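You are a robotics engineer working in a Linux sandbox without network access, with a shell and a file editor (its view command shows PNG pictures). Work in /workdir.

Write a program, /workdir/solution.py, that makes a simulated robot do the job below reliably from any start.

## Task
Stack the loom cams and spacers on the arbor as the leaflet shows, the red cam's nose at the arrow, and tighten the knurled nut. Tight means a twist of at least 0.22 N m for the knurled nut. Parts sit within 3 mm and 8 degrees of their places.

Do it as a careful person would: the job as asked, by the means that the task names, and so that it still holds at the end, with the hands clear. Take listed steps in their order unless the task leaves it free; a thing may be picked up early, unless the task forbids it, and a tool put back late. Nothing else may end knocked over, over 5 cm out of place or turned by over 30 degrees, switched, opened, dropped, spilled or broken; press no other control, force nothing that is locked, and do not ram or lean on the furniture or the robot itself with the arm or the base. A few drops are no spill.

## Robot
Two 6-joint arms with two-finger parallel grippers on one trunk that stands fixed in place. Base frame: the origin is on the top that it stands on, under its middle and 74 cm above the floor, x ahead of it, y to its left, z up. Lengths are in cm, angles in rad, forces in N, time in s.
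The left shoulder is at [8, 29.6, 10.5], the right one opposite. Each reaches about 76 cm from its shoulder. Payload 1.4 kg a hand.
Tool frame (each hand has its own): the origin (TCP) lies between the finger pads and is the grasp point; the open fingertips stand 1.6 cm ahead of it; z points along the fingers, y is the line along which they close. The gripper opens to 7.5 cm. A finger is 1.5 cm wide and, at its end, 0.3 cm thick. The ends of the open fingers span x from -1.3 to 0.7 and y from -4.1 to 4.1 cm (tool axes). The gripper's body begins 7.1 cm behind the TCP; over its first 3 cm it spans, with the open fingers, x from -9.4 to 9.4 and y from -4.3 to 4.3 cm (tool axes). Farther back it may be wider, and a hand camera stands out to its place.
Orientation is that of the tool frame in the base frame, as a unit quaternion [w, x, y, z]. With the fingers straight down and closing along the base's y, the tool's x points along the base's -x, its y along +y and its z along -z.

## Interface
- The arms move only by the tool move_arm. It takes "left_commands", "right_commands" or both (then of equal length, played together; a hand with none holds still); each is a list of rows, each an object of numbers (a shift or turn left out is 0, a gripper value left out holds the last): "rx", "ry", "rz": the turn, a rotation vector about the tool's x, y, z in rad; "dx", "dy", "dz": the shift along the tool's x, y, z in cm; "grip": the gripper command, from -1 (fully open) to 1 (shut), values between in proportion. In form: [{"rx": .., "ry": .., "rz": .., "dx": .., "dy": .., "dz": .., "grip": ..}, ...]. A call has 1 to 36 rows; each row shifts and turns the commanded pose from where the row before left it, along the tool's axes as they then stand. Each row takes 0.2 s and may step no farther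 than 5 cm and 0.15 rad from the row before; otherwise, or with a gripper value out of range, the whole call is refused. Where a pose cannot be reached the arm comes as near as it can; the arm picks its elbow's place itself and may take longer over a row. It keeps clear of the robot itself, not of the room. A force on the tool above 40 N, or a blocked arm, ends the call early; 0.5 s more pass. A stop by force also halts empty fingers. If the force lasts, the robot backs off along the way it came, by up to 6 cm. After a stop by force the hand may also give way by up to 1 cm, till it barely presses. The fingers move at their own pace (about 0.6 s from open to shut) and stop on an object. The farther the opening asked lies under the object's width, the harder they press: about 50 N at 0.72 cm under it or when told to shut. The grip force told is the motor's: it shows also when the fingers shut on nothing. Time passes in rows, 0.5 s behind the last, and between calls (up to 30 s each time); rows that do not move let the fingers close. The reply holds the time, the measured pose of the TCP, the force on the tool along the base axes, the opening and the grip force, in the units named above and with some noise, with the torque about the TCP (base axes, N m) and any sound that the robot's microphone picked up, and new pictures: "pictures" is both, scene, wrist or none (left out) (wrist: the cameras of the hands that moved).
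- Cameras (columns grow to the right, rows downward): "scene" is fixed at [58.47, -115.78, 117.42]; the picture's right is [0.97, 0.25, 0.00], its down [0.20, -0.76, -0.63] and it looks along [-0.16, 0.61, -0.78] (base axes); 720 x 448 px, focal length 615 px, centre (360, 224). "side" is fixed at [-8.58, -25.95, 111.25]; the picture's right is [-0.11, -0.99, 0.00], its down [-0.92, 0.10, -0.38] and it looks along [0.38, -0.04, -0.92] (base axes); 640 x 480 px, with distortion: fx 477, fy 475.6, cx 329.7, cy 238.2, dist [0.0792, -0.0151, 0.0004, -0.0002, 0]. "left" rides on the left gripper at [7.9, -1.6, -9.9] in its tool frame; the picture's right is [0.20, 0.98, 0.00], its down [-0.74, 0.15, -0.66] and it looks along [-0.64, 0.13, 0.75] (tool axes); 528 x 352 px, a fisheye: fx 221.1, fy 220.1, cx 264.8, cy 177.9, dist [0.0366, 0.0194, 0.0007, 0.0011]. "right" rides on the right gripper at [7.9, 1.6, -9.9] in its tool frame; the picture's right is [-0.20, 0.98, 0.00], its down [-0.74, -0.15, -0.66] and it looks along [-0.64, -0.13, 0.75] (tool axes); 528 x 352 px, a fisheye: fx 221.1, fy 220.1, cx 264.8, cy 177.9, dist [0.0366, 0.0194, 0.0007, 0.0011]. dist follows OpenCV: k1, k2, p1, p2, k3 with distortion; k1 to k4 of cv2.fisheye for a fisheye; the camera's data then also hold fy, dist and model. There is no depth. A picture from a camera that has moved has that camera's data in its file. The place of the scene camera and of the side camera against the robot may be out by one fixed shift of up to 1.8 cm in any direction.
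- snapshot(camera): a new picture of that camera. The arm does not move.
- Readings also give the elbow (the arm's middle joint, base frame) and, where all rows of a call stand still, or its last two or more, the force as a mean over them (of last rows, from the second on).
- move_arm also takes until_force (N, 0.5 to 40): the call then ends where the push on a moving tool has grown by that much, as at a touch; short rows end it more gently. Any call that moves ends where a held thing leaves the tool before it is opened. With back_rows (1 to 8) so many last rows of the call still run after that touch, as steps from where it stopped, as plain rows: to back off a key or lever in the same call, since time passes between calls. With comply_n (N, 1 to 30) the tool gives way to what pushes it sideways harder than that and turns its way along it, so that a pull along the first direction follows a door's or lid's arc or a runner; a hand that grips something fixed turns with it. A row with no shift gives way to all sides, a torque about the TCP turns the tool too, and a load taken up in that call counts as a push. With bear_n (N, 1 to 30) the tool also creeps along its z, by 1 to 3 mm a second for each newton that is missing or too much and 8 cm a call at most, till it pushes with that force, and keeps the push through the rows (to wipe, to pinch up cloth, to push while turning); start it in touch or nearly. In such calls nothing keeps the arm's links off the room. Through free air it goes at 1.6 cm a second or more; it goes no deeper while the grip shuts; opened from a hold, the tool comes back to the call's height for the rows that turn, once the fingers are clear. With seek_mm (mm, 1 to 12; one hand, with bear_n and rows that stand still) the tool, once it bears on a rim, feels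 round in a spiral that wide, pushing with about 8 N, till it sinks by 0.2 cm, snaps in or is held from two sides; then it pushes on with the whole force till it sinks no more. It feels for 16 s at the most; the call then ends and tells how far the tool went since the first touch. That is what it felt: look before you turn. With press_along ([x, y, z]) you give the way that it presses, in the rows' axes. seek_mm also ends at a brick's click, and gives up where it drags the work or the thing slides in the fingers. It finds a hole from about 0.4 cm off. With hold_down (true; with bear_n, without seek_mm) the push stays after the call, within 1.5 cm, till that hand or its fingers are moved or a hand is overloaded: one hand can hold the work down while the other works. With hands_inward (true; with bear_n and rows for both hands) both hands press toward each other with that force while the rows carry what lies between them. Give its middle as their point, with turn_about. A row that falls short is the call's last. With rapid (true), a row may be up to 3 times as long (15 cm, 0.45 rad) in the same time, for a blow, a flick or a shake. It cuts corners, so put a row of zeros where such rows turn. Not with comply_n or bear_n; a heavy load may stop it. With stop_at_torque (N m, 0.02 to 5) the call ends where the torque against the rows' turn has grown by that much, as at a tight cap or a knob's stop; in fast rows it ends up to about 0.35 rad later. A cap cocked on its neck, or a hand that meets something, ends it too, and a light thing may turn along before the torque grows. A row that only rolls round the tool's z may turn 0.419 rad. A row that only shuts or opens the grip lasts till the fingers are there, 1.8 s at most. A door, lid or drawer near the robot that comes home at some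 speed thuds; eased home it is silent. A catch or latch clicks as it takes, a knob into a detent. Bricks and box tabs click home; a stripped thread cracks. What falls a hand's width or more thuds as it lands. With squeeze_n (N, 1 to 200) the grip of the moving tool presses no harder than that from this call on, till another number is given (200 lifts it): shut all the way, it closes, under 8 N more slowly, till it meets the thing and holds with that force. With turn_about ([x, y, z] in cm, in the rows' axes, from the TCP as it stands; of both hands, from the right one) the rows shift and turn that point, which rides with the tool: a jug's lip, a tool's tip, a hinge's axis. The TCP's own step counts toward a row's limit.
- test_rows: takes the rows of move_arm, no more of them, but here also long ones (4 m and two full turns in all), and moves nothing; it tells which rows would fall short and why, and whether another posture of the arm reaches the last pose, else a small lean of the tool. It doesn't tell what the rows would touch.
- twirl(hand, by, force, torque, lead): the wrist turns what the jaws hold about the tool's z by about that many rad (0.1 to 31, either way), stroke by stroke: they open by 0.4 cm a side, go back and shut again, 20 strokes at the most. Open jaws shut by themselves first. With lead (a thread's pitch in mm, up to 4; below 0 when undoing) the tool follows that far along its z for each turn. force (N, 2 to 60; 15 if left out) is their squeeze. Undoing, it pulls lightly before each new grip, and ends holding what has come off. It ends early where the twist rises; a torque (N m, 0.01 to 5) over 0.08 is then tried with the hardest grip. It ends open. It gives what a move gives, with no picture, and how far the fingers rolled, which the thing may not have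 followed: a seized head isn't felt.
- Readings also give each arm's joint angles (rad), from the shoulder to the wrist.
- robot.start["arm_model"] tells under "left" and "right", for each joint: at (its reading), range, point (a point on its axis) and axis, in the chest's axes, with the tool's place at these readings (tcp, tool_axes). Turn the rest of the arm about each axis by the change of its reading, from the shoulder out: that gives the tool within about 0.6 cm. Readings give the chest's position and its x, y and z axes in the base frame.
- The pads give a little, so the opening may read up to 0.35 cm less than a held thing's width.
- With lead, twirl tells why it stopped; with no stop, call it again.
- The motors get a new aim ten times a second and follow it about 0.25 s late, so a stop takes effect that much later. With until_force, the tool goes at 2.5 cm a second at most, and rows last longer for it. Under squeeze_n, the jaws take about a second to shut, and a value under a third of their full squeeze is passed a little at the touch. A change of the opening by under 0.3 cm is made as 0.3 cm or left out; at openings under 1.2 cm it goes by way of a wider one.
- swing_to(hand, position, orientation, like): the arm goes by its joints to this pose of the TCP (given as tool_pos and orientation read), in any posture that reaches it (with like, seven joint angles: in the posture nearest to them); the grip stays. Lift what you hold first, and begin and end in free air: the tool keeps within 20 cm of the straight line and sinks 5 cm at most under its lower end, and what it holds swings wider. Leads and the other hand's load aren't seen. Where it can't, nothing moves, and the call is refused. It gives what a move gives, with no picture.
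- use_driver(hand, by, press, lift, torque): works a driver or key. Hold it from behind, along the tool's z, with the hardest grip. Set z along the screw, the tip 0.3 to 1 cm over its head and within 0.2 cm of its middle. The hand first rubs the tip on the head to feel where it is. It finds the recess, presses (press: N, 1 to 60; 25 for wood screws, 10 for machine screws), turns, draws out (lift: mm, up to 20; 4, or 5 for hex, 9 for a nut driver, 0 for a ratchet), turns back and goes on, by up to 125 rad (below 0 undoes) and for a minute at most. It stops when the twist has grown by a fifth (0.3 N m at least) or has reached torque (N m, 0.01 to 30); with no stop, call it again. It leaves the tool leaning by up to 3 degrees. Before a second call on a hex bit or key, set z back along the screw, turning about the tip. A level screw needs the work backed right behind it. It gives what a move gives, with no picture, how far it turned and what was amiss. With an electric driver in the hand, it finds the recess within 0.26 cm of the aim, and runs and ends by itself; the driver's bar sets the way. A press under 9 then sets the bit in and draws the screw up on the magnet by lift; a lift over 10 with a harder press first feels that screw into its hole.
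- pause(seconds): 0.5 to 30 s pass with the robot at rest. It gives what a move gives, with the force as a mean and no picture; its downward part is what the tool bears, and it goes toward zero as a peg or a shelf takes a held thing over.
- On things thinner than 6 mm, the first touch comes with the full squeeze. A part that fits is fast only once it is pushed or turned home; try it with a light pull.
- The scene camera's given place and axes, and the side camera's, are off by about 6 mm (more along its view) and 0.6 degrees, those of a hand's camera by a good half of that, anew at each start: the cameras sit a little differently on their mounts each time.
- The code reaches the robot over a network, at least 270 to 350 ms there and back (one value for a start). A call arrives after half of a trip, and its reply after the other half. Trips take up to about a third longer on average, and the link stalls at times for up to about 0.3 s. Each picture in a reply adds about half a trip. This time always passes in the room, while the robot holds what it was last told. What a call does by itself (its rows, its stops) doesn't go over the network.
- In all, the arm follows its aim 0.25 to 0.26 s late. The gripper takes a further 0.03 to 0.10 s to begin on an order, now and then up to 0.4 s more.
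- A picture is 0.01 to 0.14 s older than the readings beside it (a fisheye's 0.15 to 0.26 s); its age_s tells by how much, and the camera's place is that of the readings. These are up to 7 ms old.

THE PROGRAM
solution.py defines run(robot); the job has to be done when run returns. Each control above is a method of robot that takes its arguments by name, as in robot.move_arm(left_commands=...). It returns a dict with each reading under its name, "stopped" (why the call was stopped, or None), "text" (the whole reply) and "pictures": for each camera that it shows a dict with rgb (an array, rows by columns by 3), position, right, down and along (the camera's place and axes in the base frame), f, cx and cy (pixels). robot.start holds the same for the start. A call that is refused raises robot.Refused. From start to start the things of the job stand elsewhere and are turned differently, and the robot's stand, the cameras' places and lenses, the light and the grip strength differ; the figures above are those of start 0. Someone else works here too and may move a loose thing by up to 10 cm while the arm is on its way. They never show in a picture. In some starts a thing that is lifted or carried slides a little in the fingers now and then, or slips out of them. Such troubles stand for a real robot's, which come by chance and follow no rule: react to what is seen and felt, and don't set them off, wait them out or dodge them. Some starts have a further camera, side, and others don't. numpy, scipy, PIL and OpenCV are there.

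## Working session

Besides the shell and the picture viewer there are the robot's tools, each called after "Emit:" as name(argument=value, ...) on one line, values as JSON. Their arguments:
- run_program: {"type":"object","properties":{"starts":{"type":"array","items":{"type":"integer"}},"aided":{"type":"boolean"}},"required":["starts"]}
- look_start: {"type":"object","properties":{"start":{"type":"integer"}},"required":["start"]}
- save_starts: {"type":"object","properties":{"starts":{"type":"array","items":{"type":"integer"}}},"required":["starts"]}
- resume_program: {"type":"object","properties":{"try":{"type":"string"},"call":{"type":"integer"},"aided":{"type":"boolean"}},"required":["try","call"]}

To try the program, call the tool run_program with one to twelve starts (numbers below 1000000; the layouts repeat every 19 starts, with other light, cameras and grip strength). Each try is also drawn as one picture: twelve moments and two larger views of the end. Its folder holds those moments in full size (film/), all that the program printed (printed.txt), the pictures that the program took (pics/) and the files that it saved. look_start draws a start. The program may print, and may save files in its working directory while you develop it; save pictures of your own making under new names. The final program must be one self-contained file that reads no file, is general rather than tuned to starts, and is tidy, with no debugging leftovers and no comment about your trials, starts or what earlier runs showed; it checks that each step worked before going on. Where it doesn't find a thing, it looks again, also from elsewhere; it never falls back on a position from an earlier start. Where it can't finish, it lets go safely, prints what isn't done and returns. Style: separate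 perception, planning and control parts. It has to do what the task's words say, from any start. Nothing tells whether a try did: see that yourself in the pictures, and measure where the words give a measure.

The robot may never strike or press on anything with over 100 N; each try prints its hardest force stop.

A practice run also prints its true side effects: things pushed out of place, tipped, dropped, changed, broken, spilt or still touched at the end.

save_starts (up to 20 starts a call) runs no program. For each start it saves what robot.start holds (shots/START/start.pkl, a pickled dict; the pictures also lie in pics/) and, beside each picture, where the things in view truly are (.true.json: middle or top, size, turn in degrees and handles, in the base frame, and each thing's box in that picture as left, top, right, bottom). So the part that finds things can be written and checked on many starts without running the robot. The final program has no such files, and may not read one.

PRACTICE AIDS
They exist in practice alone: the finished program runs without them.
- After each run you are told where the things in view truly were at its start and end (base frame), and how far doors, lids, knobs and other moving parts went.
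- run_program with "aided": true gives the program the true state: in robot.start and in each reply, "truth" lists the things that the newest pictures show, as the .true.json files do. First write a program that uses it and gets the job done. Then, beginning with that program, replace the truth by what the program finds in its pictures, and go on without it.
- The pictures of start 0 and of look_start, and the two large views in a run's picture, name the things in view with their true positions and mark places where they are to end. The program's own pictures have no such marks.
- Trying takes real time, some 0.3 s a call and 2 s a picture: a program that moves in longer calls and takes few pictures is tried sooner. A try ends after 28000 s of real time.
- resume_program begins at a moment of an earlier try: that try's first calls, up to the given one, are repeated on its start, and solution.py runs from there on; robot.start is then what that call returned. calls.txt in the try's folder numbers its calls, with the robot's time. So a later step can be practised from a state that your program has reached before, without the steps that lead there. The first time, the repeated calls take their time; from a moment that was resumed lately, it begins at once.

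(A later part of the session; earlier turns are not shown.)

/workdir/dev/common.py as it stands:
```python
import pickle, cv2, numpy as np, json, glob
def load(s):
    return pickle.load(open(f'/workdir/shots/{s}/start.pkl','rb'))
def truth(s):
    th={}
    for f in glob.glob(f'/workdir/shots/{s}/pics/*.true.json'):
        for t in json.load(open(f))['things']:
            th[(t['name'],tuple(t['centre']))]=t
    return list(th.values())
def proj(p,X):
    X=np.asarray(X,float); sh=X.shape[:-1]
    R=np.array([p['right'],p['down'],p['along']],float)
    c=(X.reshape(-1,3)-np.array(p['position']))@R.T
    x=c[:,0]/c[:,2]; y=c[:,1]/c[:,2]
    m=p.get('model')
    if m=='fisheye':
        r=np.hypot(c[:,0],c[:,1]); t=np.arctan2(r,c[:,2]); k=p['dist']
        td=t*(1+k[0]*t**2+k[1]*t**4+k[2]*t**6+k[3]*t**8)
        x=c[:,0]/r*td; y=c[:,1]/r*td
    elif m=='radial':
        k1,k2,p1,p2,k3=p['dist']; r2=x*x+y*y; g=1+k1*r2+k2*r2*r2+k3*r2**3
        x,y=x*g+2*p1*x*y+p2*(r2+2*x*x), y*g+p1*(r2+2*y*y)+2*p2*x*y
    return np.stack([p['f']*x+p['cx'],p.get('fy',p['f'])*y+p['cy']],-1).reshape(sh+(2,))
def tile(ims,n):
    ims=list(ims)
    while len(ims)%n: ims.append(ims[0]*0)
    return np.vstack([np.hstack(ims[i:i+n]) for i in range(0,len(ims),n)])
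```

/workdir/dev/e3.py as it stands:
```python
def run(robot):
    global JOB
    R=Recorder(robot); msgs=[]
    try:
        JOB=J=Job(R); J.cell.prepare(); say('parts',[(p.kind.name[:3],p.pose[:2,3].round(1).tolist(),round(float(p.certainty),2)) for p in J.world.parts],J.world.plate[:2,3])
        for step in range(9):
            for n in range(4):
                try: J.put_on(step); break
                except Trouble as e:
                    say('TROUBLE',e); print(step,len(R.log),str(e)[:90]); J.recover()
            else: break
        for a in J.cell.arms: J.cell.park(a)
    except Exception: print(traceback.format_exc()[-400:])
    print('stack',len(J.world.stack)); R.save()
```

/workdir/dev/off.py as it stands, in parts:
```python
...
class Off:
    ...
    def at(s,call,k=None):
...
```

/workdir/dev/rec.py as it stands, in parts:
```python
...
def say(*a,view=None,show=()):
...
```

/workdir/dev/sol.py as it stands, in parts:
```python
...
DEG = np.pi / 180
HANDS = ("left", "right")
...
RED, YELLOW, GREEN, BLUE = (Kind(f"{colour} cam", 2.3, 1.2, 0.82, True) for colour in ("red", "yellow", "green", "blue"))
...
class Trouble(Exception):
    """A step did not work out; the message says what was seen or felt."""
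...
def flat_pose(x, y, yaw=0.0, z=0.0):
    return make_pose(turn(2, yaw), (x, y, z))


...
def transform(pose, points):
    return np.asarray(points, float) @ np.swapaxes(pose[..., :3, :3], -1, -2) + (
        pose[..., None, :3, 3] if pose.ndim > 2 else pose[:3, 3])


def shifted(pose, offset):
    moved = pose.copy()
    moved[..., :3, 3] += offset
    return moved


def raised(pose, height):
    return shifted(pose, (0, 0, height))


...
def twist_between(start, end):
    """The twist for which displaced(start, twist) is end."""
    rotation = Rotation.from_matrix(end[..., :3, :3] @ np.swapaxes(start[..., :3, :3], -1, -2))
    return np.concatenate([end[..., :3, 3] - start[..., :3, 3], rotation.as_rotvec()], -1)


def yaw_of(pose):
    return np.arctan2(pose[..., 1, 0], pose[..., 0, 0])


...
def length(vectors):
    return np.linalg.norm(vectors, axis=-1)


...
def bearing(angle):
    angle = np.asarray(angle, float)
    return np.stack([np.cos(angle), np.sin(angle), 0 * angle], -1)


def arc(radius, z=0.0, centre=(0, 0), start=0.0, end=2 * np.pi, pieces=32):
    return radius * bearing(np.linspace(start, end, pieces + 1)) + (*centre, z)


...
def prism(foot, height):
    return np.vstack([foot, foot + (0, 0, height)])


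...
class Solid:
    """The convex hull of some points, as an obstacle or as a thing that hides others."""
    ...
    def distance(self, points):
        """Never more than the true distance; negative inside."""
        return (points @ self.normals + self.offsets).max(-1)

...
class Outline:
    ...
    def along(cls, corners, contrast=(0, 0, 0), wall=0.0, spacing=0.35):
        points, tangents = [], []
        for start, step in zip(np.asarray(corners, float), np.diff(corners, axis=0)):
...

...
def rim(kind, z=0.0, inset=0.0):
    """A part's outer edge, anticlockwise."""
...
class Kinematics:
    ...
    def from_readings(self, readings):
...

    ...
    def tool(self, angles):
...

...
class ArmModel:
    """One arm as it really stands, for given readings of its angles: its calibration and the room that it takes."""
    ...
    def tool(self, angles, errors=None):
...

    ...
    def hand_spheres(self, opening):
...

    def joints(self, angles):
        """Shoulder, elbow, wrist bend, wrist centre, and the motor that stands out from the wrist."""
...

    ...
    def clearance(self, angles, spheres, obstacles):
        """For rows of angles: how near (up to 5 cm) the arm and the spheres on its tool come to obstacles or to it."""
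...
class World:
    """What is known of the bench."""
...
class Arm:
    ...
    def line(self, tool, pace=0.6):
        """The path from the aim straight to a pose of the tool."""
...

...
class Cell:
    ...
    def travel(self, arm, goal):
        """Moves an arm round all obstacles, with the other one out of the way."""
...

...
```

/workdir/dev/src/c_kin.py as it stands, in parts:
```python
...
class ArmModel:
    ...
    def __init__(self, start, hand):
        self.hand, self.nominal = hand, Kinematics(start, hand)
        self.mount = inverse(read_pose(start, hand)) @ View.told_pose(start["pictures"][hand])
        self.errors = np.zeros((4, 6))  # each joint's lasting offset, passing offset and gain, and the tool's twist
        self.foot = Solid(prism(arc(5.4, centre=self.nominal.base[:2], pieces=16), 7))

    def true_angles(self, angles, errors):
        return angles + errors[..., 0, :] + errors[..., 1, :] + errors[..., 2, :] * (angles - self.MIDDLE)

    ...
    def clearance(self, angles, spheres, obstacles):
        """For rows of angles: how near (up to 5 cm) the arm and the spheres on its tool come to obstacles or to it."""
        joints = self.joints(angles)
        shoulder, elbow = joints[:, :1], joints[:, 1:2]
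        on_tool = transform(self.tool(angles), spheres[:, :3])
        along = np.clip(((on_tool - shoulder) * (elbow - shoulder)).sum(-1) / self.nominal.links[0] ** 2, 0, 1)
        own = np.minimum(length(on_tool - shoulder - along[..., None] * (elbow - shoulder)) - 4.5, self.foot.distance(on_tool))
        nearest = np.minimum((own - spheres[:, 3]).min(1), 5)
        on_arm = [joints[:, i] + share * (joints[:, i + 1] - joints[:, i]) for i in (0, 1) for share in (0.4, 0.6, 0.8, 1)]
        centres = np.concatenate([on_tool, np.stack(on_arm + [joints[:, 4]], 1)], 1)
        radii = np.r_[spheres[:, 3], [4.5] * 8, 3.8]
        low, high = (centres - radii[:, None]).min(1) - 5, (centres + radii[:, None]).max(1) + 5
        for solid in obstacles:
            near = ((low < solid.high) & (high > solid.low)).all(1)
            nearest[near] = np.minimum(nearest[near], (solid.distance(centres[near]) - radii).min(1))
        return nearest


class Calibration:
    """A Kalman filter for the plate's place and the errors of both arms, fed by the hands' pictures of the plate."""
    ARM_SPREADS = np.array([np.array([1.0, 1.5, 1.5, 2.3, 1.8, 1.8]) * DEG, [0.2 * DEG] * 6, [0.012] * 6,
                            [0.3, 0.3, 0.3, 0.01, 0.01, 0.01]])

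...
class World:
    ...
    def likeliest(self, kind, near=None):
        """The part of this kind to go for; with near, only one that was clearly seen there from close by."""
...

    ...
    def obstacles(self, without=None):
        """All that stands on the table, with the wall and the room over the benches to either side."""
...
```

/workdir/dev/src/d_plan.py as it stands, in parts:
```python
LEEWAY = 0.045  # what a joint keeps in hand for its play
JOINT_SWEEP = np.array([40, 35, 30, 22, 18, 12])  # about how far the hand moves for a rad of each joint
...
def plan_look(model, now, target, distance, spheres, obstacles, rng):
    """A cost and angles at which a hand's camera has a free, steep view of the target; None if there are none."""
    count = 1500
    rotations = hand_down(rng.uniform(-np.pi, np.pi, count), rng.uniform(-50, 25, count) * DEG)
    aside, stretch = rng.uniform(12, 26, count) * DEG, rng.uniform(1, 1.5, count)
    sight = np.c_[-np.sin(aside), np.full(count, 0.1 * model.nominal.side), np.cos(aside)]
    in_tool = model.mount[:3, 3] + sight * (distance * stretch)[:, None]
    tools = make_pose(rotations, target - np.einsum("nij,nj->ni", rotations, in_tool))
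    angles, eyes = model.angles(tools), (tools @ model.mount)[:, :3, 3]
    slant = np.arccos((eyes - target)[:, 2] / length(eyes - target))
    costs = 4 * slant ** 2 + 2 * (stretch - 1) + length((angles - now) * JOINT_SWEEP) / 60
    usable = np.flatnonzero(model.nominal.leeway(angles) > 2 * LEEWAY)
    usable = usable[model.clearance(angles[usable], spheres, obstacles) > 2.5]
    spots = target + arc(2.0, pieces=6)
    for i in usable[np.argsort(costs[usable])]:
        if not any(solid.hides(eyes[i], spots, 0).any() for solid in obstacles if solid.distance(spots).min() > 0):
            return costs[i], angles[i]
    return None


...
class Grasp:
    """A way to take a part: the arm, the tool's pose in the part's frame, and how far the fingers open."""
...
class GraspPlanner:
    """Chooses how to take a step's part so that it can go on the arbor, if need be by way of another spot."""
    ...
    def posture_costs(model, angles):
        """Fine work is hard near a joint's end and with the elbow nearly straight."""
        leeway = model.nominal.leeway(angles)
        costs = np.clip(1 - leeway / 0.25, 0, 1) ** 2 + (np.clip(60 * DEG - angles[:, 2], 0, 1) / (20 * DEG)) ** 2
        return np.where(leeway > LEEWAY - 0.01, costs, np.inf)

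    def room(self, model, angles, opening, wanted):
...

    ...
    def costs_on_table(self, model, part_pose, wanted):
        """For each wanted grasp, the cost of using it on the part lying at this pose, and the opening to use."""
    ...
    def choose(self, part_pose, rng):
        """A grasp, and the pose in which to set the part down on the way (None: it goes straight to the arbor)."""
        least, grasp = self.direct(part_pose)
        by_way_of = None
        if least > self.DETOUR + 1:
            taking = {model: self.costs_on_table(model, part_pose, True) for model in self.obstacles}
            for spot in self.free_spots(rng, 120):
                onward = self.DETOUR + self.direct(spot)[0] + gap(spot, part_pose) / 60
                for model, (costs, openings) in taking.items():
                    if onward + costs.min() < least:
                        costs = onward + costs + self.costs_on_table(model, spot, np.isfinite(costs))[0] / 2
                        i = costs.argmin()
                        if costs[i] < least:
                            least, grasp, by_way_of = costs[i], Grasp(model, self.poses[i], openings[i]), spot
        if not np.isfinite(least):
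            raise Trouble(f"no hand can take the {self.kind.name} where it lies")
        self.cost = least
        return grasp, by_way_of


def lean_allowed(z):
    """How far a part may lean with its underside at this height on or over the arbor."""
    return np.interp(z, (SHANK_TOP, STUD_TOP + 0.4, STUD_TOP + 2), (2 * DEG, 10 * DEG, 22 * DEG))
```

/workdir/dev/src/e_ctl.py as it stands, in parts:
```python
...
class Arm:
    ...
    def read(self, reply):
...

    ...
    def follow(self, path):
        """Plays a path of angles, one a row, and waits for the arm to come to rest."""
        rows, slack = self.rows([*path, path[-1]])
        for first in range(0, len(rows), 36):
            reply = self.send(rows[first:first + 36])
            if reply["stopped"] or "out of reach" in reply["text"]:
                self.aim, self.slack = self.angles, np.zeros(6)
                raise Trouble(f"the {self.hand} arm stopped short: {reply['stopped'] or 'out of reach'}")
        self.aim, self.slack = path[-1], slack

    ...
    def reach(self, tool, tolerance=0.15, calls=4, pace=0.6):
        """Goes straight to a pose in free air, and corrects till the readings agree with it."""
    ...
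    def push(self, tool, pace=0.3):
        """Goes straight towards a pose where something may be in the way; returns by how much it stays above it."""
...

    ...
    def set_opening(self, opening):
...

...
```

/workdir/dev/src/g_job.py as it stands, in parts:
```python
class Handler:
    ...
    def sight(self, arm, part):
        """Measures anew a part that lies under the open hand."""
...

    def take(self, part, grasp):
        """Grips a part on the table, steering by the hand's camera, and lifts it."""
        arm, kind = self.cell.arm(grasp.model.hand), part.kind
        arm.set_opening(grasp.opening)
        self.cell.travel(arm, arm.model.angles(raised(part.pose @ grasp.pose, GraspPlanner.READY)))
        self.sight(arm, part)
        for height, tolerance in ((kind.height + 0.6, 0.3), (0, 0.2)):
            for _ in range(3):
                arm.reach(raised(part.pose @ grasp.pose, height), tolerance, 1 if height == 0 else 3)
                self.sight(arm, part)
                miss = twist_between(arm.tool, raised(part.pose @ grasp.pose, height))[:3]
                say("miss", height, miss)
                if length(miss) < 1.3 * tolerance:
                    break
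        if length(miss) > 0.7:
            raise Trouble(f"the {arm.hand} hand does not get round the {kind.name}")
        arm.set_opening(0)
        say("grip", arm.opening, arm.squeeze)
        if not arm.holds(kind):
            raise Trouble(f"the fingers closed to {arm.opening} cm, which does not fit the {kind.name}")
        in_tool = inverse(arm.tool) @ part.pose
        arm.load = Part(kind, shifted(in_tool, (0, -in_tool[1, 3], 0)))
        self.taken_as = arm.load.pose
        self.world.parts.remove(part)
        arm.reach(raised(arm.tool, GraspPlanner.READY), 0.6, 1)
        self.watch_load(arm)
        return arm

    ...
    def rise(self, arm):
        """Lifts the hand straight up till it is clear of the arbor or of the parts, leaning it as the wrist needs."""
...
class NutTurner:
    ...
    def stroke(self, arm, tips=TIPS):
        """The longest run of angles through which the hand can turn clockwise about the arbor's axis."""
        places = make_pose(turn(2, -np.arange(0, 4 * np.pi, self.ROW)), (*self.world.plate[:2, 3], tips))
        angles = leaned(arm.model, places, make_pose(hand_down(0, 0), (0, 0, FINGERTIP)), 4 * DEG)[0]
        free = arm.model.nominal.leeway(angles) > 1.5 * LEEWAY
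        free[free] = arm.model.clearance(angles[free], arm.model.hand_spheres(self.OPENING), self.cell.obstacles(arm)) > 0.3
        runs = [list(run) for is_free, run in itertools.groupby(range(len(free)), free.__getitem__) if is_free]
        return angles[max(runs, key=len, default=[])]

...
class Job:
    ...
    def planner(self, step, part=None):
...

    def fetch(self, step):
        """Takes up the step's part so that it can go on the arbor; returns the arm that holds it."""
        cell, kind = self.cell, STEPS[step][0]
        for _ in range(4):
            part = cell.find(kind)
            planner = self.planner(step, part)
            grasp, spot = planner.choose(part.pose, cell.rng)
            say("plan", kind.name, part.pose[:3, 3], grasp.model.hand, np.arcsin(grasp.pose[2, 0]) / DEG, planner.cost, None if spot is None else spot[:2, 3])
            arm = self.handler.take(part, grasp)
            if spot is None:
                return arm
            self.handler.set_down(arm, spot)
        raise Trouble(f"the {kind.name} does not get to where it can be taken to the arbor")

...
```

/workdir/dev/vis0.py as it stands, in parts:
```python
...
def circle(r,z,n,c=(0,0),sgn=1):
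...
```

```bash
cd /workdir/dev; export OMP_NUM_THREADS=1; cat > t_body.py <<'EOF'
from off import *
import re
st,out=pickle.load(open('/workdir/runs/021_start4/body.pkl','rb')); M={h:ArmModel(st,h) for h in HANDS}
A={h:[] for h in HANDS}; Y={h:[] for h in HANDS}
for h,path,t in out:
    m=re.search(r'\(row (\d): ([^;]*)',t)
    if not m: A[h].append(path[-1]); Y[h].append(0)
    elif "robot's body" in m.group(2): A[h].append(path[int(m.group(1))-1]); Y[h].append(1)
if __name__=='__main__':
  for h in HANDS:
    a=np.array(A[h]); y=np.array(Y[h]); m=M[h]; c=m.clearance(a,m.hand_spheres(7.5),World.MAST); print(h,len(y),y.sum())
    for lo,hi in ((-9,0),(0,1),(1,2),(2,3),(3,4),(4,4.99),(4.99,9)): s=(c>=lo)&(c<hi); print(' ',lo,hi,s.sum(),y[s].sum())
  im=np.full((2,500,1000,3),255,np.uint8)
  for k,h in enumerate(HANDS):
    a=np.array(A[h]); y=np.array(Y[h]); m=M[h]; S=m.hand_spheres(7.5); P=transform(m.tool(a),S[:,:3])
    for Pk in P[y==0]:
        for p,r in zip(Pk,S[:,3]):
            if p[2]<8: cv2.circle(im[0],(int(500-p[1]*14),int(330-p[0]*14)),int(r*14),(200,200,200),-1)
            if 12<p[2]<24: cv2.circle(im[1],(int(500-p[1]*14),int(330-p[0]*14)),int(r*14),(200,200,200),-1)
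  for i in im:
    for y in range(-30,31,10): cv2.line(i,(500-y*14,0),(500-y*14,500),(255,0,0))
    for x in range(-10,21,10): cv2.line(i,(0,330-x*14),(1000,330-x*14),(255,0,0))
  cv2.imwrite('/workdir/v/a.png',np.vstack(im))
EOF
python t_body.py
```

```text
left 684 319
  -9 0 319 280
  0 1 69 15
  1 2 41 9
  2 3 49 3
  3 4 42 6
  4 4.99 39 3
  4.99 9 125 3
right 680 303
  -9 0 291 265
  0 1 65 20
  1 2 54 5
  2 3 46 4
  3 4 49 5
  4 4.99 47 1
  4.99 9 128 3
```

View /workdir/v/a.png

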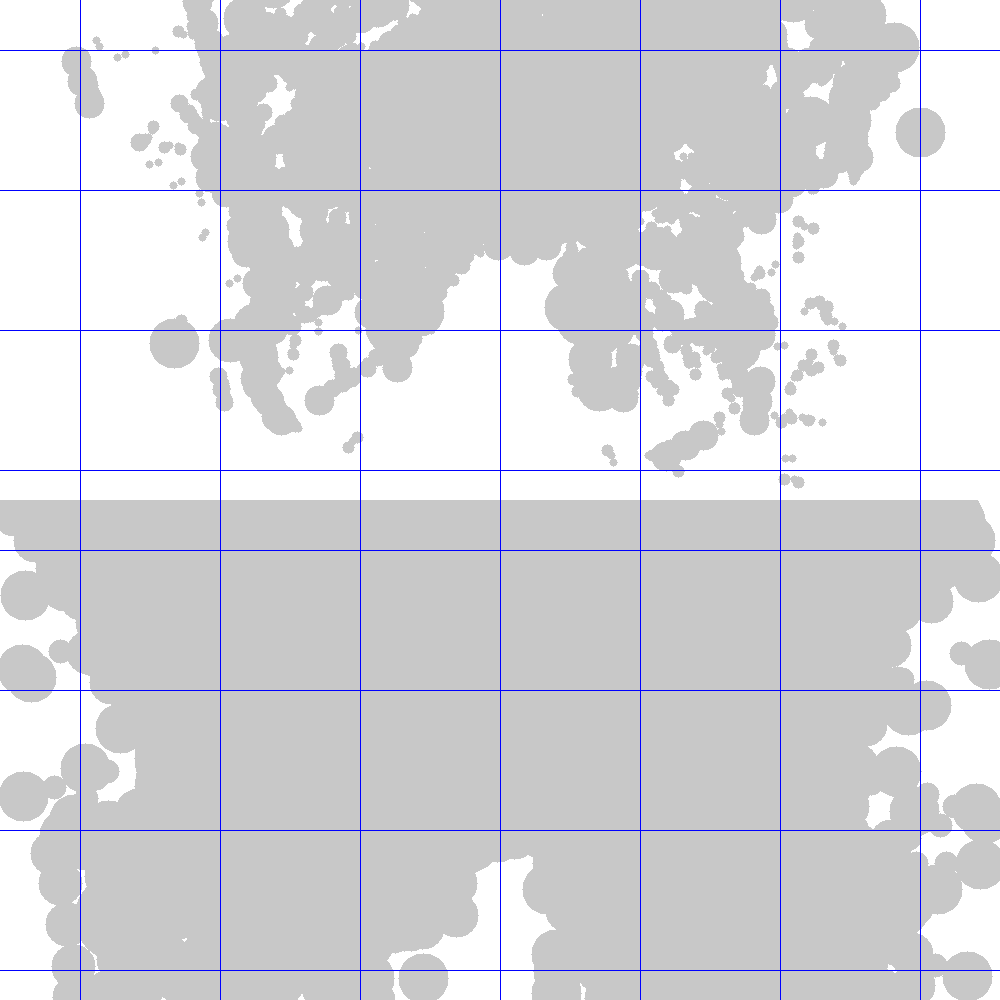

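```bash
cd /workdir/dev; export OMP_NUM_THREADS=1; python - <<'EOF'
from t_body import *
def desc(m,a,op=7.5):
    S=m.hand_spheres(op); T=m.nominal.tool(a); P=transform(T,S[:,:3]); J=m.joints(a)
    out=[]
    for nm,so in (('mast',World.MAST),('feet',[M[h].foot for h in HANDS])):
        d=np.min([s.distance(P) for s in so],0)-S[:,3]; i=d.argmin(); out.append(f'{nm} {d[i]:.1f} sph{i} at{P[i].round(0)}')
    return f'{T[:3,3].round(0)} {a.round(2)} '+' '.join(out)
for h,q in (('right',[1.002, -0.133, 0.0, 2.286, 1.225, 1.381, 0.716]),('left',[1.499, 0.667, 0.0, 1.131, 1.319, 1.541, 1.761]),('right',[0.787, -0.133, 0.0, 2.276, 1.26, 1.342, 0.73])):
    print(h,desc(M[h],M[h].nominal.from_readings(q)))
for h in HANDS:
    a=np.array(A[h]); y=np.array(Y[h]); m=M[h]; c=m.clearance(a,m.hand_spheres(7.5),World.MAST+[M[x].foot for x in HANDS])
    for i in np.flatnonzero((c>1.5)&(y==1)): print(h[0],f'{c[i]:.1f}',desc(m,a[i]))
EOF
```

```text
right [  8. -15.   6.] [ 1.   -0.13  2.05  1.47 -0.19  0.72] mast 6.0 sph10 at[  9. -10.  12.] feet 4.7 sph21 at[ 10. -20.  10.]
left [  4. -15.   8.] [-1.5   0.67  0.89  1.56  0.03 -1.76] mast 5.1 sph10 at[  4. -10.  14.] feet 3.8 sph21 at[  6. -20.  11.]
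right [ 11. -16.   7.] [ 0.79 -0.13  2.04  1.5  -0.23  0.73] mast 9.2 sph7 at[ 12. -11.  11.] feet 4.6 sph24 at[ 13. -21.  13.]
l 3.1 [ 4. 13.  9.] [-2.13 -0.28  2.02  1.5  -0.23  1.16] mast 3.1 sph11 at[-1.  8. 15.] feet 6.1 sph25 at[ 1. 19. 15.]
l 1.7 [ 14. -21.   2.] [-1.44  0.62  1.24  0.7  -0.15 -0.23] mast 4.6 sph39 at[ 7. -9.  6.] feet 1.7 sph23 at[ 10. -23.   7.]
l 4.0 [ 10. -18.   3.] [-1.49  0.7   0.99  1.13  0.1   0.28] mast 4.6 sph39 at[10. -6. 11.] feet 4.0 sph26 at[  4. -19.  12.]
l 5.0 [-4. 16.  6.] [-2.36 -0.44  2.17  1.22 -0.35 -0.85] mast 6.1 sph13 at[ 1. 12. 16.] feet 5.9 sph10 at[ 0. 19. 12.]
l 2.5 [  0. -16.   5.] [-1.55  0.72  0.95  1.38  0.65  1.41] mast 4.0 sph24 at[  3. -10.  10.] feet 2.5 sph10 at[  5. -21.  10.]
l 1.6 [  4. -16.   3.] [-1.66  0.81  0.81  1.46  0.11  1.08] mast 4.1 sph24 at[  3. -11.   9.] feet 2.0 sph11 at[  4. -21.  10.]
l 3.8 [  5. -15.   6.] [-1.52  0.67  0.94  1.55 -0.03 -1.98] mast 4.3 sph9 at[  5. -10.  10.] feet 3.8 sph24 at[  7. -20.  12.]
l 2.1 [-2. 16. 11.] [-2.18 -0.27  1.86  1.55  0.    0.29] mast 3.1 sph13 at[-5.  7. 19.] feet 8.3 sph21 at[-5. 20. 15.]
l 2.2 [  8. -16.   3.] [-1.33  0.96  0.66  1.62  0.33 -1.25] mast 7.9 sph10 at[ 10. -11.   8.] feet 2.2 sph24 at[ 10. -21.   8.]
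l 1.9 [-0. 12. 12.] [-2.12 -0.25  1.81  1.58 -0.    1.01] mast 2.9 sph11 at[-3.  7. 19.] feet 7.9 sph21 at[-0. 17. 16.]
l 1.7 [11. 18.  7.] [-1.64 -0.23  2.12  1.48 -0.21  0.6 ] mast 5.1 sph13 at[ 9.  8. 11.] feet 2.8 sph21 at[ 7. 21. 10.]
l 3.9 [-2. 12.  8.] [-2.05 -0.5   2.14  1.11 -0.18 -0.4 ] mast 3.9 sph29 at[-2.  8. 19.] feet 5.5 sph39 at[-3. 24. 14.]
l 3.8 [-3. 11. 10.] [-2.14 -0.62  2.17  1.03 -0.26 -0.38] mast 4.1 sph0 at[ 1. 10.  9.] feet 5.2 sph39 at[-3. 24. 14.]
l 2.7 [ -1. -17.   2.] [-1.61  0.69  1.11  1.11  0.56  1.14] mast 4.0 sph24 at[  0. -11.   7.] feet 2.7 sph10 at[  3. -21.   7.]
l 4.0 [ 11. -20.   2.] [-1.41  0.58  1.32  0.67  0.22  0.33] mast 7.0 sph39 at[13. -6.  6.] feet 4.0 sph27 at[  6. -21.  13.]
l 2.9 [-1. 16.  2.] [-2.02 -0.45  2.35  1.1  -0.21 -0.96] mast 3.5 sph27 at[-2.  8. 11.] feet 3.6 sph10 at[ 3. 20.  8.]
l 2.2 [-1. 14.  2.] [-2.15 -0.33  2.28  1.21 -0.42 -1.6 ] mast 2.2 sph27 at[ 0.  8. 12.] feet 4.7 sph10 at[ 0. 20.  8.]
r 3.7 [  1. -12.  14.] [ 2.23 -0.29  1.83  1.63  0.16 -1.14] mast 3.7 sph24 at[-2. -8. 20.] feet 7.9 sph5 at[  1. -17.  15.]
r 2.2 [  5. -11.   9.] [ 2.09 -0.27  2.01  1.45  0.26 -1.12] mast 2.2 sph23 at[ 1. -7. 13.] feet 6.4 sph10 at[  3. -17.  15.]
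r 4.3 [ -3. -15.   6.] [ 2.21 -0.29  2.07  1.31 -0.1  -0.86] mast 4.3 sph21 at[ -2. -10.   9.] feet 6.4 sph10 at[ -3. -20.  12.]
r 1.7 [  2. -20.   7.] [ 1.7  -0.41  2.13  1.49 -0.03  0.44] mast 4.2 sph13 at[  0. -10.  14.] feet 2.8 sph21 at[  7. -21.  11.]
r 5.0 [ -5. -17.  12.] [ 2.34 -0.33  1.84  1.57 -0.14 -0.92] mast 6.9 sph24 at[ -5. -11.  18.] feet 7.6 sph4 at[ -4. -21.  14.]
r 2.0 [ -2. -18.   4.] [ 1.71 -0.22  2.21  1.31 -0.17  0.84] mast 2.0 sph13 at[ 1. -8.  9.] feet 3.2 sph24 at[  3. -20.  10.]
r 2.5 [13. 19.  3.] [1.47 0.58 1.24 0.8  0.18 0.23] mast 2.5 sph39 at[6. 8. 8.] feet 2.7 sph9 at[ 8. 21.  8.]
r 2.0 [ -7. -12.  12.] [ 1.91 -0.37  1.96  1.29 -0.64 -1.14] mast 2.2 sph24 at[-4. -6. 17.] feet 9.3 sph39 at[  6. -13.  15.]
r 3.1 [16. 10.  2.] [ 1.56  0.77  1.04  1.46  0.33 -1.19] mast 3.1 sph13 at[5. 9. 6.] feet 4.5 sph27 at[ 8. 19.  6.]
r 3.2 [ -3. -13.   8.] [ 2.11 -0.27  1.97  1.56  0.26  1.99] mast 3.5 sph11 at[-3. -8. 15.] feet 7.0 sph25 at[ -2. -18.  15.]
r 2.0 [ -1. -16.   2.] [ 1.7  -0.41  2.33  1.22 -0.05  1.6 ] mast 3.3 sph11 at[  2. -10.   8.] feet 3.0 sph26 at[  5. -20.   9.]
r 2.6 [-1. 18.  6.] [ 1.63  0.71  0.87  1.32 -0.44 -1.05] mast 5.7 sph10 at[-0. 12. 12.] feet 2.6 sph21 at[ 3. 21.  9.]
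r 3.5 [ 7. 15.  4.] [ 1.55  0.69  0.98  1.32 -0.19 -0.9 ] mast 3.9 sph10 at[ 5. 10. 10.] feet 3.5 sph26 at[ 7. 21. 12.]
```

```bash
cd /workdir/dev; export OMP_NUM_THREADS=1; cat > t_body2.py <<'EOF'
from t_body import *
from scipy.optimize import minimize
a=np.vstack([A[h] for h in HANDS]); y=np.r_[Y['left'],Y['right']]; side=np.r_[np.ones(len(Y['left'])),-np.ones(len(Y['right']))]
T=np.vstack([M[h].nominal.tool(np.array(A[h])) for h in HANDS]); JT=np.vstack([M[h].joints(np.array(A[h])) for h in HANDS])
def seg(P,a,b):
    a=np.asarray(a,float); d=b-a; t=np.clip(((P-a)*d).sum(-1)/(d*d).sum(-1),0,1); return length(P-a-t[...,None]*d)
def dist(p,hard=False):
    S=p[:4*K].reshape(K,4); rm,rm2,rf,hf,ru=p[4*K:]
    C=np.einsum('nij,nkj->nki',T[:,:3,:3],S[None,:,:3]*np.c_[side*0+1,side,side*0+1][:,None])+T[:,None,:3,3]
    D=np.stack([seg(C,(.5,0,0),np.array((.5,0,6)))-rm,seg(C,(.5,0,10),np.array((-15.5,0,55)))-rm2,seg(C,(8,29.6,0),np.array((8,29.6,hf)))-rf,seg(C,(8,-29.6,0),np.array((8,-29.6,hf)))-rf,seg(C,JT[:,:1],JT[:,1:2])-ru],-1)-S[:,3,None]
    D=D.reshape(len(D),-1)
    return D.min(1) if hard else -.3*np.log(np.exp(-D/.3).sum(1))
loss=lambda p:np.logaddexp(0,dist(p)*(2*y-1)*1.5).sum()+.02*((p-p0)**2).sum()
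for S0 in ([(-4,0,-8,7),(8,-1.7,-10.6,2),(0,0,-1,3)],[(-4,3,-8,4),(-4,-3,-8,4),(8,-1.7,-10.6,2),(0,3,-1,2),(0,-3,-1,2),(-4.5,0,-15,4)]):
    K=len(S0); p0=np.r_[np.ravel(S0),5,2.6,5,10,4.5]; r=minimize(loss,p0,method='L-BFGS-B',options=dict(maxiter=150)); d=dist(r.x,True)
    print(r.fun,((d<0)!=y).sum(),r.x[:4*K].reshape(K,4).round(1).tolist(),r.x[4*K:]); print([(lo,int(((d>lo)&(y==1)).sum()),int(((d<lo)&(y==0)).sum())) for lo in (0,.5,1,1.5,2,3)])
EOF
python t_body2.py
```

```text
341.09107928347294 125 [[-4.4, 0.6, -11.2, 8.8], [7.5, -1.2, -12.9, 2.1], [1.5, -3.6, 3.0, 1.3]] [3.68 1.92 6.48 9.32 5.26]
[(0, 56, 69), (0.5, 39, 98), (1, 28, 136), (1.5, 21, 181), (2, 16, 231), (3, 7, 324)]
303.7976419455312 110 [[-3.5, 2.9, -11.2, 7.2], [-6.6, -2.2, -6.8, 4.6], [7.3, -1.4, -13.2, 2.3], [-1.8, -1.2, 1.6, 2.0], [0.7, -4.1, -2.6, 1.5], [-7.1, -5.3, -20.3, 3.8]] [4.15 2.14 9.19 3.28 4.99]
[(0, 52, 58), (0.5, 37, 102), (1, 23, 145), (1.5, 17, 185), (2, 12, 232), (3, 4, 327)]
```

```bash
cd /workdir/dev; export OMP_NUM_THREADS=1; python - <<'EOF'
from t_body import *
for rf,hf,rm in ((5.4,7,0),(8.4,12,0),(8.4,14,0),(8.4,14,1),(9,15,1),(8.4,12,1.5)):
    C=[];YY=[];AZ=[]
    for h in HANDS:
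        a=np.array(A[h]); m=M[h]; feet=[Solid(prism(arc(rf,centre=(8,s*29.6),pieces=16),hf)) for s in (1,-1)]; S=m.hand_spheres(7.5)
        P=transform(m.tool(a),S[:,:3]); c=np.minimum(m.clearance(a,S,[]),m.clearance(a,S,World.MAST)-rm); c=np.minimum(c,np.min([(f.distance(P)-S[:,3]).min(1) for f in feet],0))
        C+=list(c); YY+=Y[h]; AZ+=list(abs(a[:,0]))
    C,YY,AZ=map(np.array,(C,YY,AZ)); ok=AZ<1.9
    print(rf,hf,rm,[(lo,int(((C>lo)&(YY==1)&ok).sum()),int(((C>lo)&(YY==1)&~ok).sum()),int(((C<lo)&(YY==0)).sum())) for lo in (0,1,2)])
print(M['left'].nominal.limits)
EOF
```

```text
5.4 7 0 [(0, 45, 29, 68), (1, 20, 18, 164), (2, 9, 12, 251)]
8.4 12 0 [(0, 12, 27, 129), (1, 0, 17, 244), (2, 0, 11, 345)]
8.4 14 0 [(0, 10, 26, 150), (1, 0, 17, 271), (2, 0, 11, 369)]
8.4 14 1 [(0, 4, 18, 224), (1, 0, 12, 337), (2, 0, 8, 421)]
9 15 1 [(0, 2, 17, 253), (1, 0, 11, 361), (2, 0, 5, 457)]
8.4 12 1.5 [(0, 3, 14, 233), (1, 0, 9, 342), (2, 0, 6, 431)]
[[-3.02 -1.54 -0.2  -1.3  -1.54 -2.06]
 [ 2.58  2.06  2.81  1.78  1.54  2.06]]
```

```bash
cd /workdir; python - <<'EOF'
p='dev/src/c_kin.py'; s=open(p).read()
s=s.replace('''        self.foot = Solid(prism(arc(5.4, centre=self.nominal.base[:2], pieces=16), 7))
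''','''        self.foot = Solid(prism(arc(5.4, centre=self.nominal.base[:2], pieces=16), 7))
        self.barred = [Solid(prism(arc(8.4, centre=self.nominal.base[:2] * (1, side), pieces=16), 12)) for side in (1, -1)]
        self.refusals = []  # angles at which the robot would not go on, for fear of its own body
''')
s=s.replace('''        own = np.minimum(length(on_tool - shoulder - along[..., None] * (elbow - shoulder)) - 4.5, self.foot.distance(on_tool))
''','''        own = np.min([length(on_tool - shoulder - along[..., None] * (elbow - shoulder)) - 4.5]
                     + [solid.distance(on_tool) for solid in self.barred], 0)
''')
s=s.replace('''        return nearest


class Calibration''','''        return nearest

    def refusal_costs(self, angles):
        return sum(4 * np.exp(-(length((angles - refused) * JOINT_SWEEP) / 12) ** 2) for refused in self.refusals)


class Calibration''')
open(p,'w').write(s)
p='dev/src/d_plan.py'; s=open(p).read()
s=s.replace("+ length((angles - now) * JOINT_SWEEP) / 60\n","+ length((angles - now) * JOINT_SWEEP) / 60 + model.refusal_costs(angles)\n")
s=s.replace("return np.where(leeway > LEEWAY - 0.01, costs, np.inf)","return np.where(leeway > LEEWAY - 0.01, costs + model.refusal_costs(angles), np.inf)")
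s=s.replace('''        """A grasp, and the pose in which to set the part down on the way (None: it goes straight to the arbor)."""''',
'''        """A grasp (None if there is none), and the pose in which to set the part down on the way, if it has to be."""''')
s=s.replace('''        if not np.isfinite(least):
            raise Trouble(f"no hand can take the {self.kind.name} where it lies")
        self.cost = least
        return grasp, by_way_of
''','''        self.cost = least
        return grasp if np.isfinite(least) else None, by_way_of

    def plan_drag(self, part_pose):
        """For a part that lies too close to something: where shut fingers go on it, and the shift that frees it."""
        solids, options = sum(self.obstacles.values(), []), []
        presses = raised(self.poses, self.kind.height - 0.15)
        for shift in np.vstack([distance * bearing(np.arange(0, 360, 20) * DEG) for distance in (4, 7)]):
            outlines = transform(part_pose, rim(self.kind, 0.5)) + np.linspace(0, shift, 8)[:, None]
            rooms = np.min([solid.distance(outlines).min(1) for solid in solids], 0)
            if rooms.min() < min(rooms[0], 0.5) - 0.05:
                continue
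            taking = min(self.costs_on_table(model, shifted(part_pose, shift), True)[0].min() for model in self.obstacles)
            for model in self.obstacles:
                costs = taking + length(shift) / 3 - min(rooms[-1], 3) + (self.pitches / (15 * DEG)) ** 2
                for offset in ((0, 0, self.READY), (0, 0, 0), shift):
                    angles = model.angles(shifted(part_pose @ presses, offset))
                    costs = costs + self.posture_costs(model, angles)
                    costs = costs + np.where(self.room(model, angles, 0, np.isfinite(costs)) > 0.5, 0, np.inf)
                options.append((costs.min(), Grasp(model, presses[costs.argmin()], 0), shift))
        cost, press, shift = min(options, key=lambda option: option[0], default=(np.inf, None, None))
        if not np.isfinite(cost):
            raise Trouble(f"no hand can get at the {self.kind.name} where it lies")
        return press, shift
''')
open(p,'w').write(s)
p='dev/src/e_ctl.py'; s=open(p).read()
s=s.replace('''                self.aim, self.slack = self.angles, np.zeros(6)
''','''                self.aim, self.slack = self.angles, np.zeros(6)
                self.model.refusals += [] if reply["stopped"] else [self.angles]
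''')
open(p,'w').write(s)
p='dev/src/g_job.py'; s=open(p).read()
a=s.index('    def take(self'); b=s.index("        arm.set_opening(0)\n        say(\"grip\"")
s=s[:a]+'''    def approach(self, part, grasp, stages):
        """Steers the fingers by the hand's camera through stages: heights above the grasp, each with its tolerance."""
        arm = self.cell.arm(grasp.model.hand)
        arm.set_opening(grasp.opening)
        self.cell.travel(arm, arm.model.angles(raised(part.pose @ grasp.pose, GraspPlanner.READY)))
        self.sight(arm, part)
        for height, tolerance in stages:
            for _ in range(3):
                arm.reach(raised(part.pose @ grasp.pose, height), tolerance, 1 if height == 0 else 3)
                self.sight(arm, part)
                miss = twist_between(arm.tool, raised(part.pose @ grasp.pose, height))[:3]
                say("miss", height, miss)
                if length(miss) < 1.3 * tolerance:
                    break
            if length(miss) > 0.7:
                raise Trouble(f"the {arm.hand} hand does not get to the {part.kind.name}")
        return arm

    def drag(self, part, press, shift):
        """Slides a part along the table with the shut fingertips in its bore."""
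        arm = self.approach(part, press, [(0.6, 0.12)])
        for offset in (0, shift):
            arm.push(shifted(raised(part.pose @ press.pose, -0.6), offset))
            say("drag", twist_between(arm.model.tool(arm.aim), arm.tool))
        part.pose = flat_pose(*arm.tool[:2, 3], yaw_of(part.pose))
        self.rise(arm)

    def take(self, part, grasp):
        """Grips a part on the table and lifts it."""
        kind = part.kind
        arm = self.approach(part, grasp, [(kind.height + 0.6, 0.3), (0, 0.2)])
'''+s[b:]
s=s.replace("> 1.5 * LEEWAY\n","> LEEWAY - 0.015\n")
s=s.replace('''            say("plan", kind.name''','''            if grasp is None:
                say("plan", kind.name, "drag")
                self.handler.drag(part, *planner.plan_drag(part.pose))
                continue
            say("plan", kind.name''')
open(p,'w').write(s)
EOF
python dev/build.py dev/rec.py dev/e3.py; cd dev; python - <<'EOF'
from off import *
import time
o=Off('020_start1'); o.at(33); J=o.J; part=J.world.likeliest(RED); P=J.planner(0,part); t=time.time(); print(P.choose(part.pose,J.cell.rng)); g,sh=P.plan_drag(part.pose); print(g.model.hand,g.pose,sh,time.time()-t)
EOF
```

```text
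(None, None)
left [[-1.    0.    0.    0.05]
 [ 0.    1.    0.    0.  ]
 [ 0.    0.   -1.    2.8 ]
 [ 0.    0.    0.    1.  ]] [0.69 3.94 0.  ] 1.75063157081604
```

Emit:
run_program(starts=[1,4,16,3,5,6,7,9], aided=true)

```text
start 1: the program ran to its end; ended at 1387 s after 590 calls; force stops 0; side effects: none; picture: runs/022_start1/film.png
truly, at the start (base frame, cm): loom cam middle [25.7, 24.8, 0.6], turned -15.0 degrees; cam spacer middle [17.6, 27.0, 0.6], turned -36.0 degrees; loom cam middle [9.2, -8.9, 0.6], turned 89.0 degrees; cam spacer middle [33.6, 45.1, 0.6], turned 157.0 degrees; loom cam middle [23.1, 51.7, 0.6], turned -130.0 degrees; cam spacer middle [4.6, 8.3, 0.6], turned 155.0 degrees; loom cam middle [24.4, -0.9, 0.6], turned 77.0 degrees; thrust collar middle [33.1, 4.4, 0.5], turned -1.0 degrees; knurled nut middle [37.1, -11.2, 0.9], turned 157.0 degrees; cam leaflet middle [54.6, 15.2, 13.3], turned -95.0 degrees
truly, at the end (base frame, cm): loom cam middle [21.8, 12.8, 3.6], turned -90.0 degrees; cam spacer middle [21.7, 14.0, 7.2], turned 8.0 degrees; loom cam middle [23.0, 14.0, 6.0], turned 0.0 degrees; loom cam middle [21.8, 15.2, 8.4], turned 90.0 degrees; cam spacer middle [21.7, 14.0, 9.6], turned -131.0 degrees; loom cam middle [20.6, 14.0, 10.8], turned 180.0 degrees; thrust collar middle [21.8, 14.0, 11.9], turned 9.0 degrees; knurled nut middle [21.8, 14.0, 13.3], turned -89.0 degrees
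stack 9

start 4: the program ran to its end; ended at 1276 s after 630 calls; force stops 0; side effects: none; picture: runs/022_start4/film.png
truly, at the start (base frame, cm): loom cam middle [31.8, 12.9, 0.6], turned -145.0 degrees; cam spacer middle [0.8, 8.9, 0.6], turned 9.0 degrees; loom cam middle [26.9, -27.5, 0.6], turned 126.0 degrees; cam spacer middle [28.7, 30.2, 0.6], turned -46.0 degrees; loom cam middle [27.2, 41.7, 0.6], turned -73.0 degrees; cam spacer middle [4.9, -15.4, 0.6], turned -170.0 degrees; loom cam middle [30.2, 1.1, 0.6], turned -78.0 degrees; thrust collar middle [36.0, -9.7, 0.5], turned -43.0 degrees; knurled nut middle [40.1, -32.5, 0.9], turned -72.0 degrees; cam leaflet middle [54.0, 14.7, 13.3], turned -96.0 degrees
truly, at the end (base frame, cm): loom cam middle [21.8, 2.8, 3.6], turned -90.0 degrees; cam spacer middle [21.8, 4.0, 9.6], turned -71.0 degrees; loom cam middle [23.0, 4.0, 6.0], turned 0.0 degrees; cam spacer middle [21.7, 4.0, 7.2], turned 4.0 degrees; loom cam middle [21.8, 5.2, 8.4], turned 90.0 degrees; loom cam middle [20.6, 4.0, 10.8], turned -180.0 degrees; thrust collar middle [21.8, 4.0, 11.9], turned -95.0 degrees; knurled nut middle [21.8, 4.0, 13.3], turned -128.0 degrees
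5 237 the spacer is not where it was seen
stack 9

start 16: the program ran to its end; ended at 1264 s after 594 calls; force stops 0; side effects: none; picture: runs/022_start16/film.png
truly, at the start (base frame, cm): loom cam middle [24.4, 21.3, 0.6], turned 44.0 degrees; cam spacer middle [27.6, 30.2, 0.6], turned -46.0 degrees; loom cam middle [21.6, -22.4, 0.6], turned -113.0 degrees; cam spacer middle [43.9, 41.9, 0.6], turned -150.0 degrees; loom cam middle [16.4, 40.4, 0.6], turned 126.0 degrees; cam spacer middle [22.8, -4.7, 0.6], turned -46.0 degrees; loom cam middle [34.6, -11.8, 0.6], turned 53.0 degrees; thrust collar middle [43.0, -22.4, 0.5], turned -92.0 degrees; knurled nut middle [41.3, -31.2, 0.9], turned 66.0 degrees; cam leaflet middle [55.8, 12.1, 13.3], turned -86.0 degrees
truly, at the end (base frame, cm): loom cam middle [26.8, 7.8, 3.6], turned -91.0 degrees; loom cam middle [28.0, 9.0, 6.0], turned -1.0 degrees; loom cam middle [26.8, 10.2, 8.4], turned 90.0 degrees; cam spacer middle [26.7, 9.0, 9.6], turned 154.0 degrees; loom cam middle [25.6, 9.0, 10.8], turned 180.0 degrees; thrust collar middle [26.8, 9.1, 11.9], turned -16.0 degrees; knurled nut middle [26.8, 9.0, 13.3], turned -4.0 degrees; yarn bobbin middle [15.8, -81.0, 3.5], turned -180.0 degrees
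8 419 the knurled nut catches on the arbor
stack 9

start 3: the program ran to its end; ended at 507 s after 154 calls; force stops 0; side effects: none; picture: runs/022_start3/film.png
truly, at the start (base frame, cm): loom cam middle [47.5, 24.0, 0.6], turned 19.0 degrees; cam spacer middle [25.4, 42.2, 0.6], turned -144.0 degrees; loom cam middle [20.7, -9.9, 0.6], turned -125.0 degrees; cam spacer middle [47.5, 40.3, 0.6], turned 166.0 degrees; loom cam middle [44.1, 55.8, 0.6], turned -123.0 degrees; cam spacer middle [29.6, 9.1, 0.6], turned 140.0 degrees; loom cam middle [23.2, 14.4, 0.6], turned 50.0 degrees; thrust collar middle [26.0, 31.2, 0.5], turned -166.0 degrees; knurled nut middle [23.2, -22.0, 0.9], turned -33.0 degrees
truly, at the end (base frame, cm): loom cam middle [31.5, 22.0, 3.6], turned -137.0 degrees; cam spacer middle [32.4, 22.7, 4.8], turned 64.0 degrees; loom cam middle [20.7, -9.9, 0.6], turned -125.0 degrees; cam spacer middle [47.5, 40.3, 0.6], turned 166.0 degrees; loom cam middle [44.1, 55.8, 0.6], turned -123.0 degrees; cam spacer middle [29.6, 9.1, 0.6], turned 140.0 degrees; loom cam middle [23.2, 14.4, 0.6], turned 50.0 degrees; thrust collar middle [26.0, 31.2, 0.5], turned -166.0 degrees; knurled nut middle [23.2, -22.0, 0.9], turned -33.0 degrees
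2 114 the yellow cam is not where it was seen
2 125 the yellow cam is not where it was seen
2 137 the yellow cam is not where it was seen
2 150 the yellow cam is not where it was seen
stack 2

start 5: the program ran to its end; ended at 1503 s after 746 calls; force stops 0; side effects: none; picture: runs/022_start5/film.png
truly, at the start (base frame, cm): loom cam middle [33.7, 23.5, 0.6], turned 105.0 degrees; cam spacer middle [39.7, 33.2, 0.6], turned -38.0 degrees; loom cam middle [30.8, -25.1, 0.6], turned 179.0 degrees; cam spacer middle [32.1, 36.0, 0.6], turned 80.0 degrees; loom cam middle [22.5, 28.2, 0.6], turned -140.0 degrees; cam spacer middle [15.4, -0.2, 0.6], turned 157.0 degrees; loom cam middle [36.0, -7.7, 0.6], turned -177.0 degrees; thrust collar middle [13.0, -16.2, 0.5], turned 150.0 degrees; knurled nut middle [44.1, -12.8, 0.9], turned -59.0 degrees; cam leaflet middle [60.3, 2.9, 13.3], turned -91.0 degrees
truly, at the end (base frame, cm): loom cam middle [26.8, 2.8, 3.6], turned -90.0 degrees; loom cam middle [28.0, 4.0, 6.0], turned 0.0 degrees; loom cam middle [26.8, 5.2, 8.4], turned 90.0 degrees; cam spacer middle [26.8, 4.1, 9.6], turned -20.0 degrees; loom cam middle [25.6, 4.0, 10.8], turned 180.0 degrees; thrust collar middle [26.8, 4.0, 11.9], turned 83.0 degrees; knurled nut middle [26.8, 4.0, 13.3], turned 100.0 degrees
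0 41 the left arm stopped short: stopped in row 8 (left hand): the held thing left the tool; th
1 102 the left arm stopped short: stopped in row 14 (left hand): the held thing left the tool; t
stack 9

start 6: the program ran to its end; ended at 1092 s after 558 calls; force stops 0; side effects: none; picture: runs/022_start6/film.png
truly, at the start (base frame, cm): loom cam middle [45.9, 28.2, 0.6], turned -161.0 degrees; cam spacer middle [32.2, 35.9, 0.6], turned -102.0 degrees; loom cam middle [6.4, 13.1, 0.6], turned -85.0 degrees; cam spacer middle [60.3, 32.3, 0.6], turned -121.0 degrees; loom cam middle [44.1, 43.8, 0.6], turned -168.0 degrees; cam spacer middle [15.6, 31.6, 0.6], turned 102.0 degrees; loom cam middle [37.3, 8.6, 0.6], turned 65.0 degrees; thrust collar middle [6.0, -10.7, 0.5], turned 131.0 degrees; knurled nut middle [17.4, 3.4, 0.9], turned 118.0 degrees; cam leaflet middle [50.5, -3.7, 13.3], turned -138.0 degrees
truly, at the end (base frame, cm): loom cam middle [31.6, 21.9, 3.6], turned -135.0 degrees; cam spacer middle [32.4, 22.8, 7.2], turned -101.0 degrees; loom cam middle [33.2, 22.0, 6.0], turned -45.0 degrees; cam spacer middle [32.4, 22.7, 9.6], turned -135.0 degrees; loom cam middle [33.2, 23.6, 8.4], turned 45.0 degrees; cam spacer middle [32.4, 22.8, 4.8], turned -94.0 degrees; loom cam middle [31.5, 23.7, 10.8], turned 135.0 degrees; thrust collar middle [32.3, 22.8, 11.9], turned 44.0 degrees; knurled nut middle [32.4, 22.8, 13.3], turned -177.0 degrees; cam leaflet middle [50.5, -3.7, 13.3], turned -138.0 degrees
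2 128 the left arm stopped short: stopped in row 23 (left hand): the held thing left the tool; t
stack 9

start 7: the program ran to its end; ended at 852 s after 305 calls; force stops 0; side effects: none; picture: runs/022_start7/film.png
truly, at the start (base frame, cm): loom cam middle [29.3, 35.3, 0.6], turned -41.0 degrees; cam spacer middle [18.1, 36.6, 0.6], turned -113.0 degrees; loom cam middle [20.8, -8.6, 0.6], turned 113.0 degrees; cam spacer middle [40.8, 46.0, 0.6], turned -14.0 degrees; loom cam middle [14.3, 47.8, 0.6], turned 33.0 degrees; cam spacer middle [14.1, -0.5, 0.6], turned -143.0 degrees; loom cam middle [28.8, 1.1, 0.6], turned 90.0 degrees; thrust collar middle [22.6, -26.4, 0.5], turned 92.0 degrees; knurled nut middle [13.2, -19.9, 0.9], turned -159.0 degrees; cam leaflet middle [54.9, 18.0, 13.3], turned -88.0 degrees
truly, at the end (base frame, cm): loom cam middle [21.8, 12.8, 3.6], turned -90.0 degrees; cam spacer middle [14.4, 29.4, 0.6], turned -118.0 degrees; loom cam middle [23.0, 14.0, 6.0], turned 0.0 degrees; cam spacer middle [21.8, 14.0, 4.8], turned 61.0 degrees; loom cam middle [21.8, 15.2, 8.4], turned 90.0 degrees; cam spacer middle [21.7, 14.0, 7.2], turned -36.0 degrees; loom cam middle [28.8, 1.1, 0.6], turned 90.0 degrees; thrust collar middle [22.6, -26.4, 0.5], turned 92.0 degrees; knurled nut middle [13.2, -19.9, 0.9], turned -159.0 degrees
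1 74 no hand can get at the spacer where it lies
3 158 no hand can get at the spacer where it lies
5 257 no hand can get at the spacer where it lies
5 262 no hand can get at the spacer where it lies
5 271 no hand can get at the spacer where it lies
5 303 no hand can get at the spacer where it lies
stack 5

start 9: the program ran to its end; ended at 1268 s after 487 calls; force stops 0; side effects: none; picture: runs/022_start9/film.png
truly, at the start (base frame, cm): loom cam middle [36.6, 13.1, 0.6], turned -39.0 degrees; cam spacer middle [29.5, 22.3, 0.6], turned -61.0 degrees; loom cam middle [34.1, -14.3, 0.6], turned 153.0 degrees; cam spacer middle [34.8, 39.5, 0.6], turned -37.0 degrees; loom cam middle [15.6, 43.0, 0.6], turned 92.0 degrees; cam spacer middle [7.9, -8.9, 0.6], turned -154.0 degrees; loom cam middle [22.6, -5.7, 0.6], turned 176.0 degrees; thrust collar middle [15.8, 5.3, 0.5], turned 153.0 degrees; knurled nut middle [33.8, -28.3, 0.9], turned 176.0 degrees; cam leaflet middle [60.1, 4.3, 13.3], turned -96.0 degrees
truly, at the end (base frame, cm): loom cam middle [26.8, 7.8, 3.6], turned -89.0 degrees; cam spacer middle [26.8, 9.0, 9.6], turned -125.0 degrees; loom cam middle [28.0, 9.0, 6.0], turned 0.0 degrees; loom cam middle [26.8, 10.2, 8.4], turned 90.0 degrees; cam spacer middle [26.8, 9.1, 4.8], turned -73.0 degrees; loom cam middle [25.6, 9.0, 10.8], turned -180.0 degrees; thrust collar middle [26.8, 9.0, 11.9], turned -13.0 degrees; knurled nut middle [26.8, 9.0, 13.3], turned 144.0 degrees
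8 351 the left arm stopped short: stopped in row 5 (left hand): the held thing left the tool; th
8 378 the left arm stopped short: stopped in row 29 (left hand): the held thing left the tool; t
8 415 the fingers closed to 2.81 cm, which does not fit the nut
8 485 no knurled nut is to be found
stack 8
```

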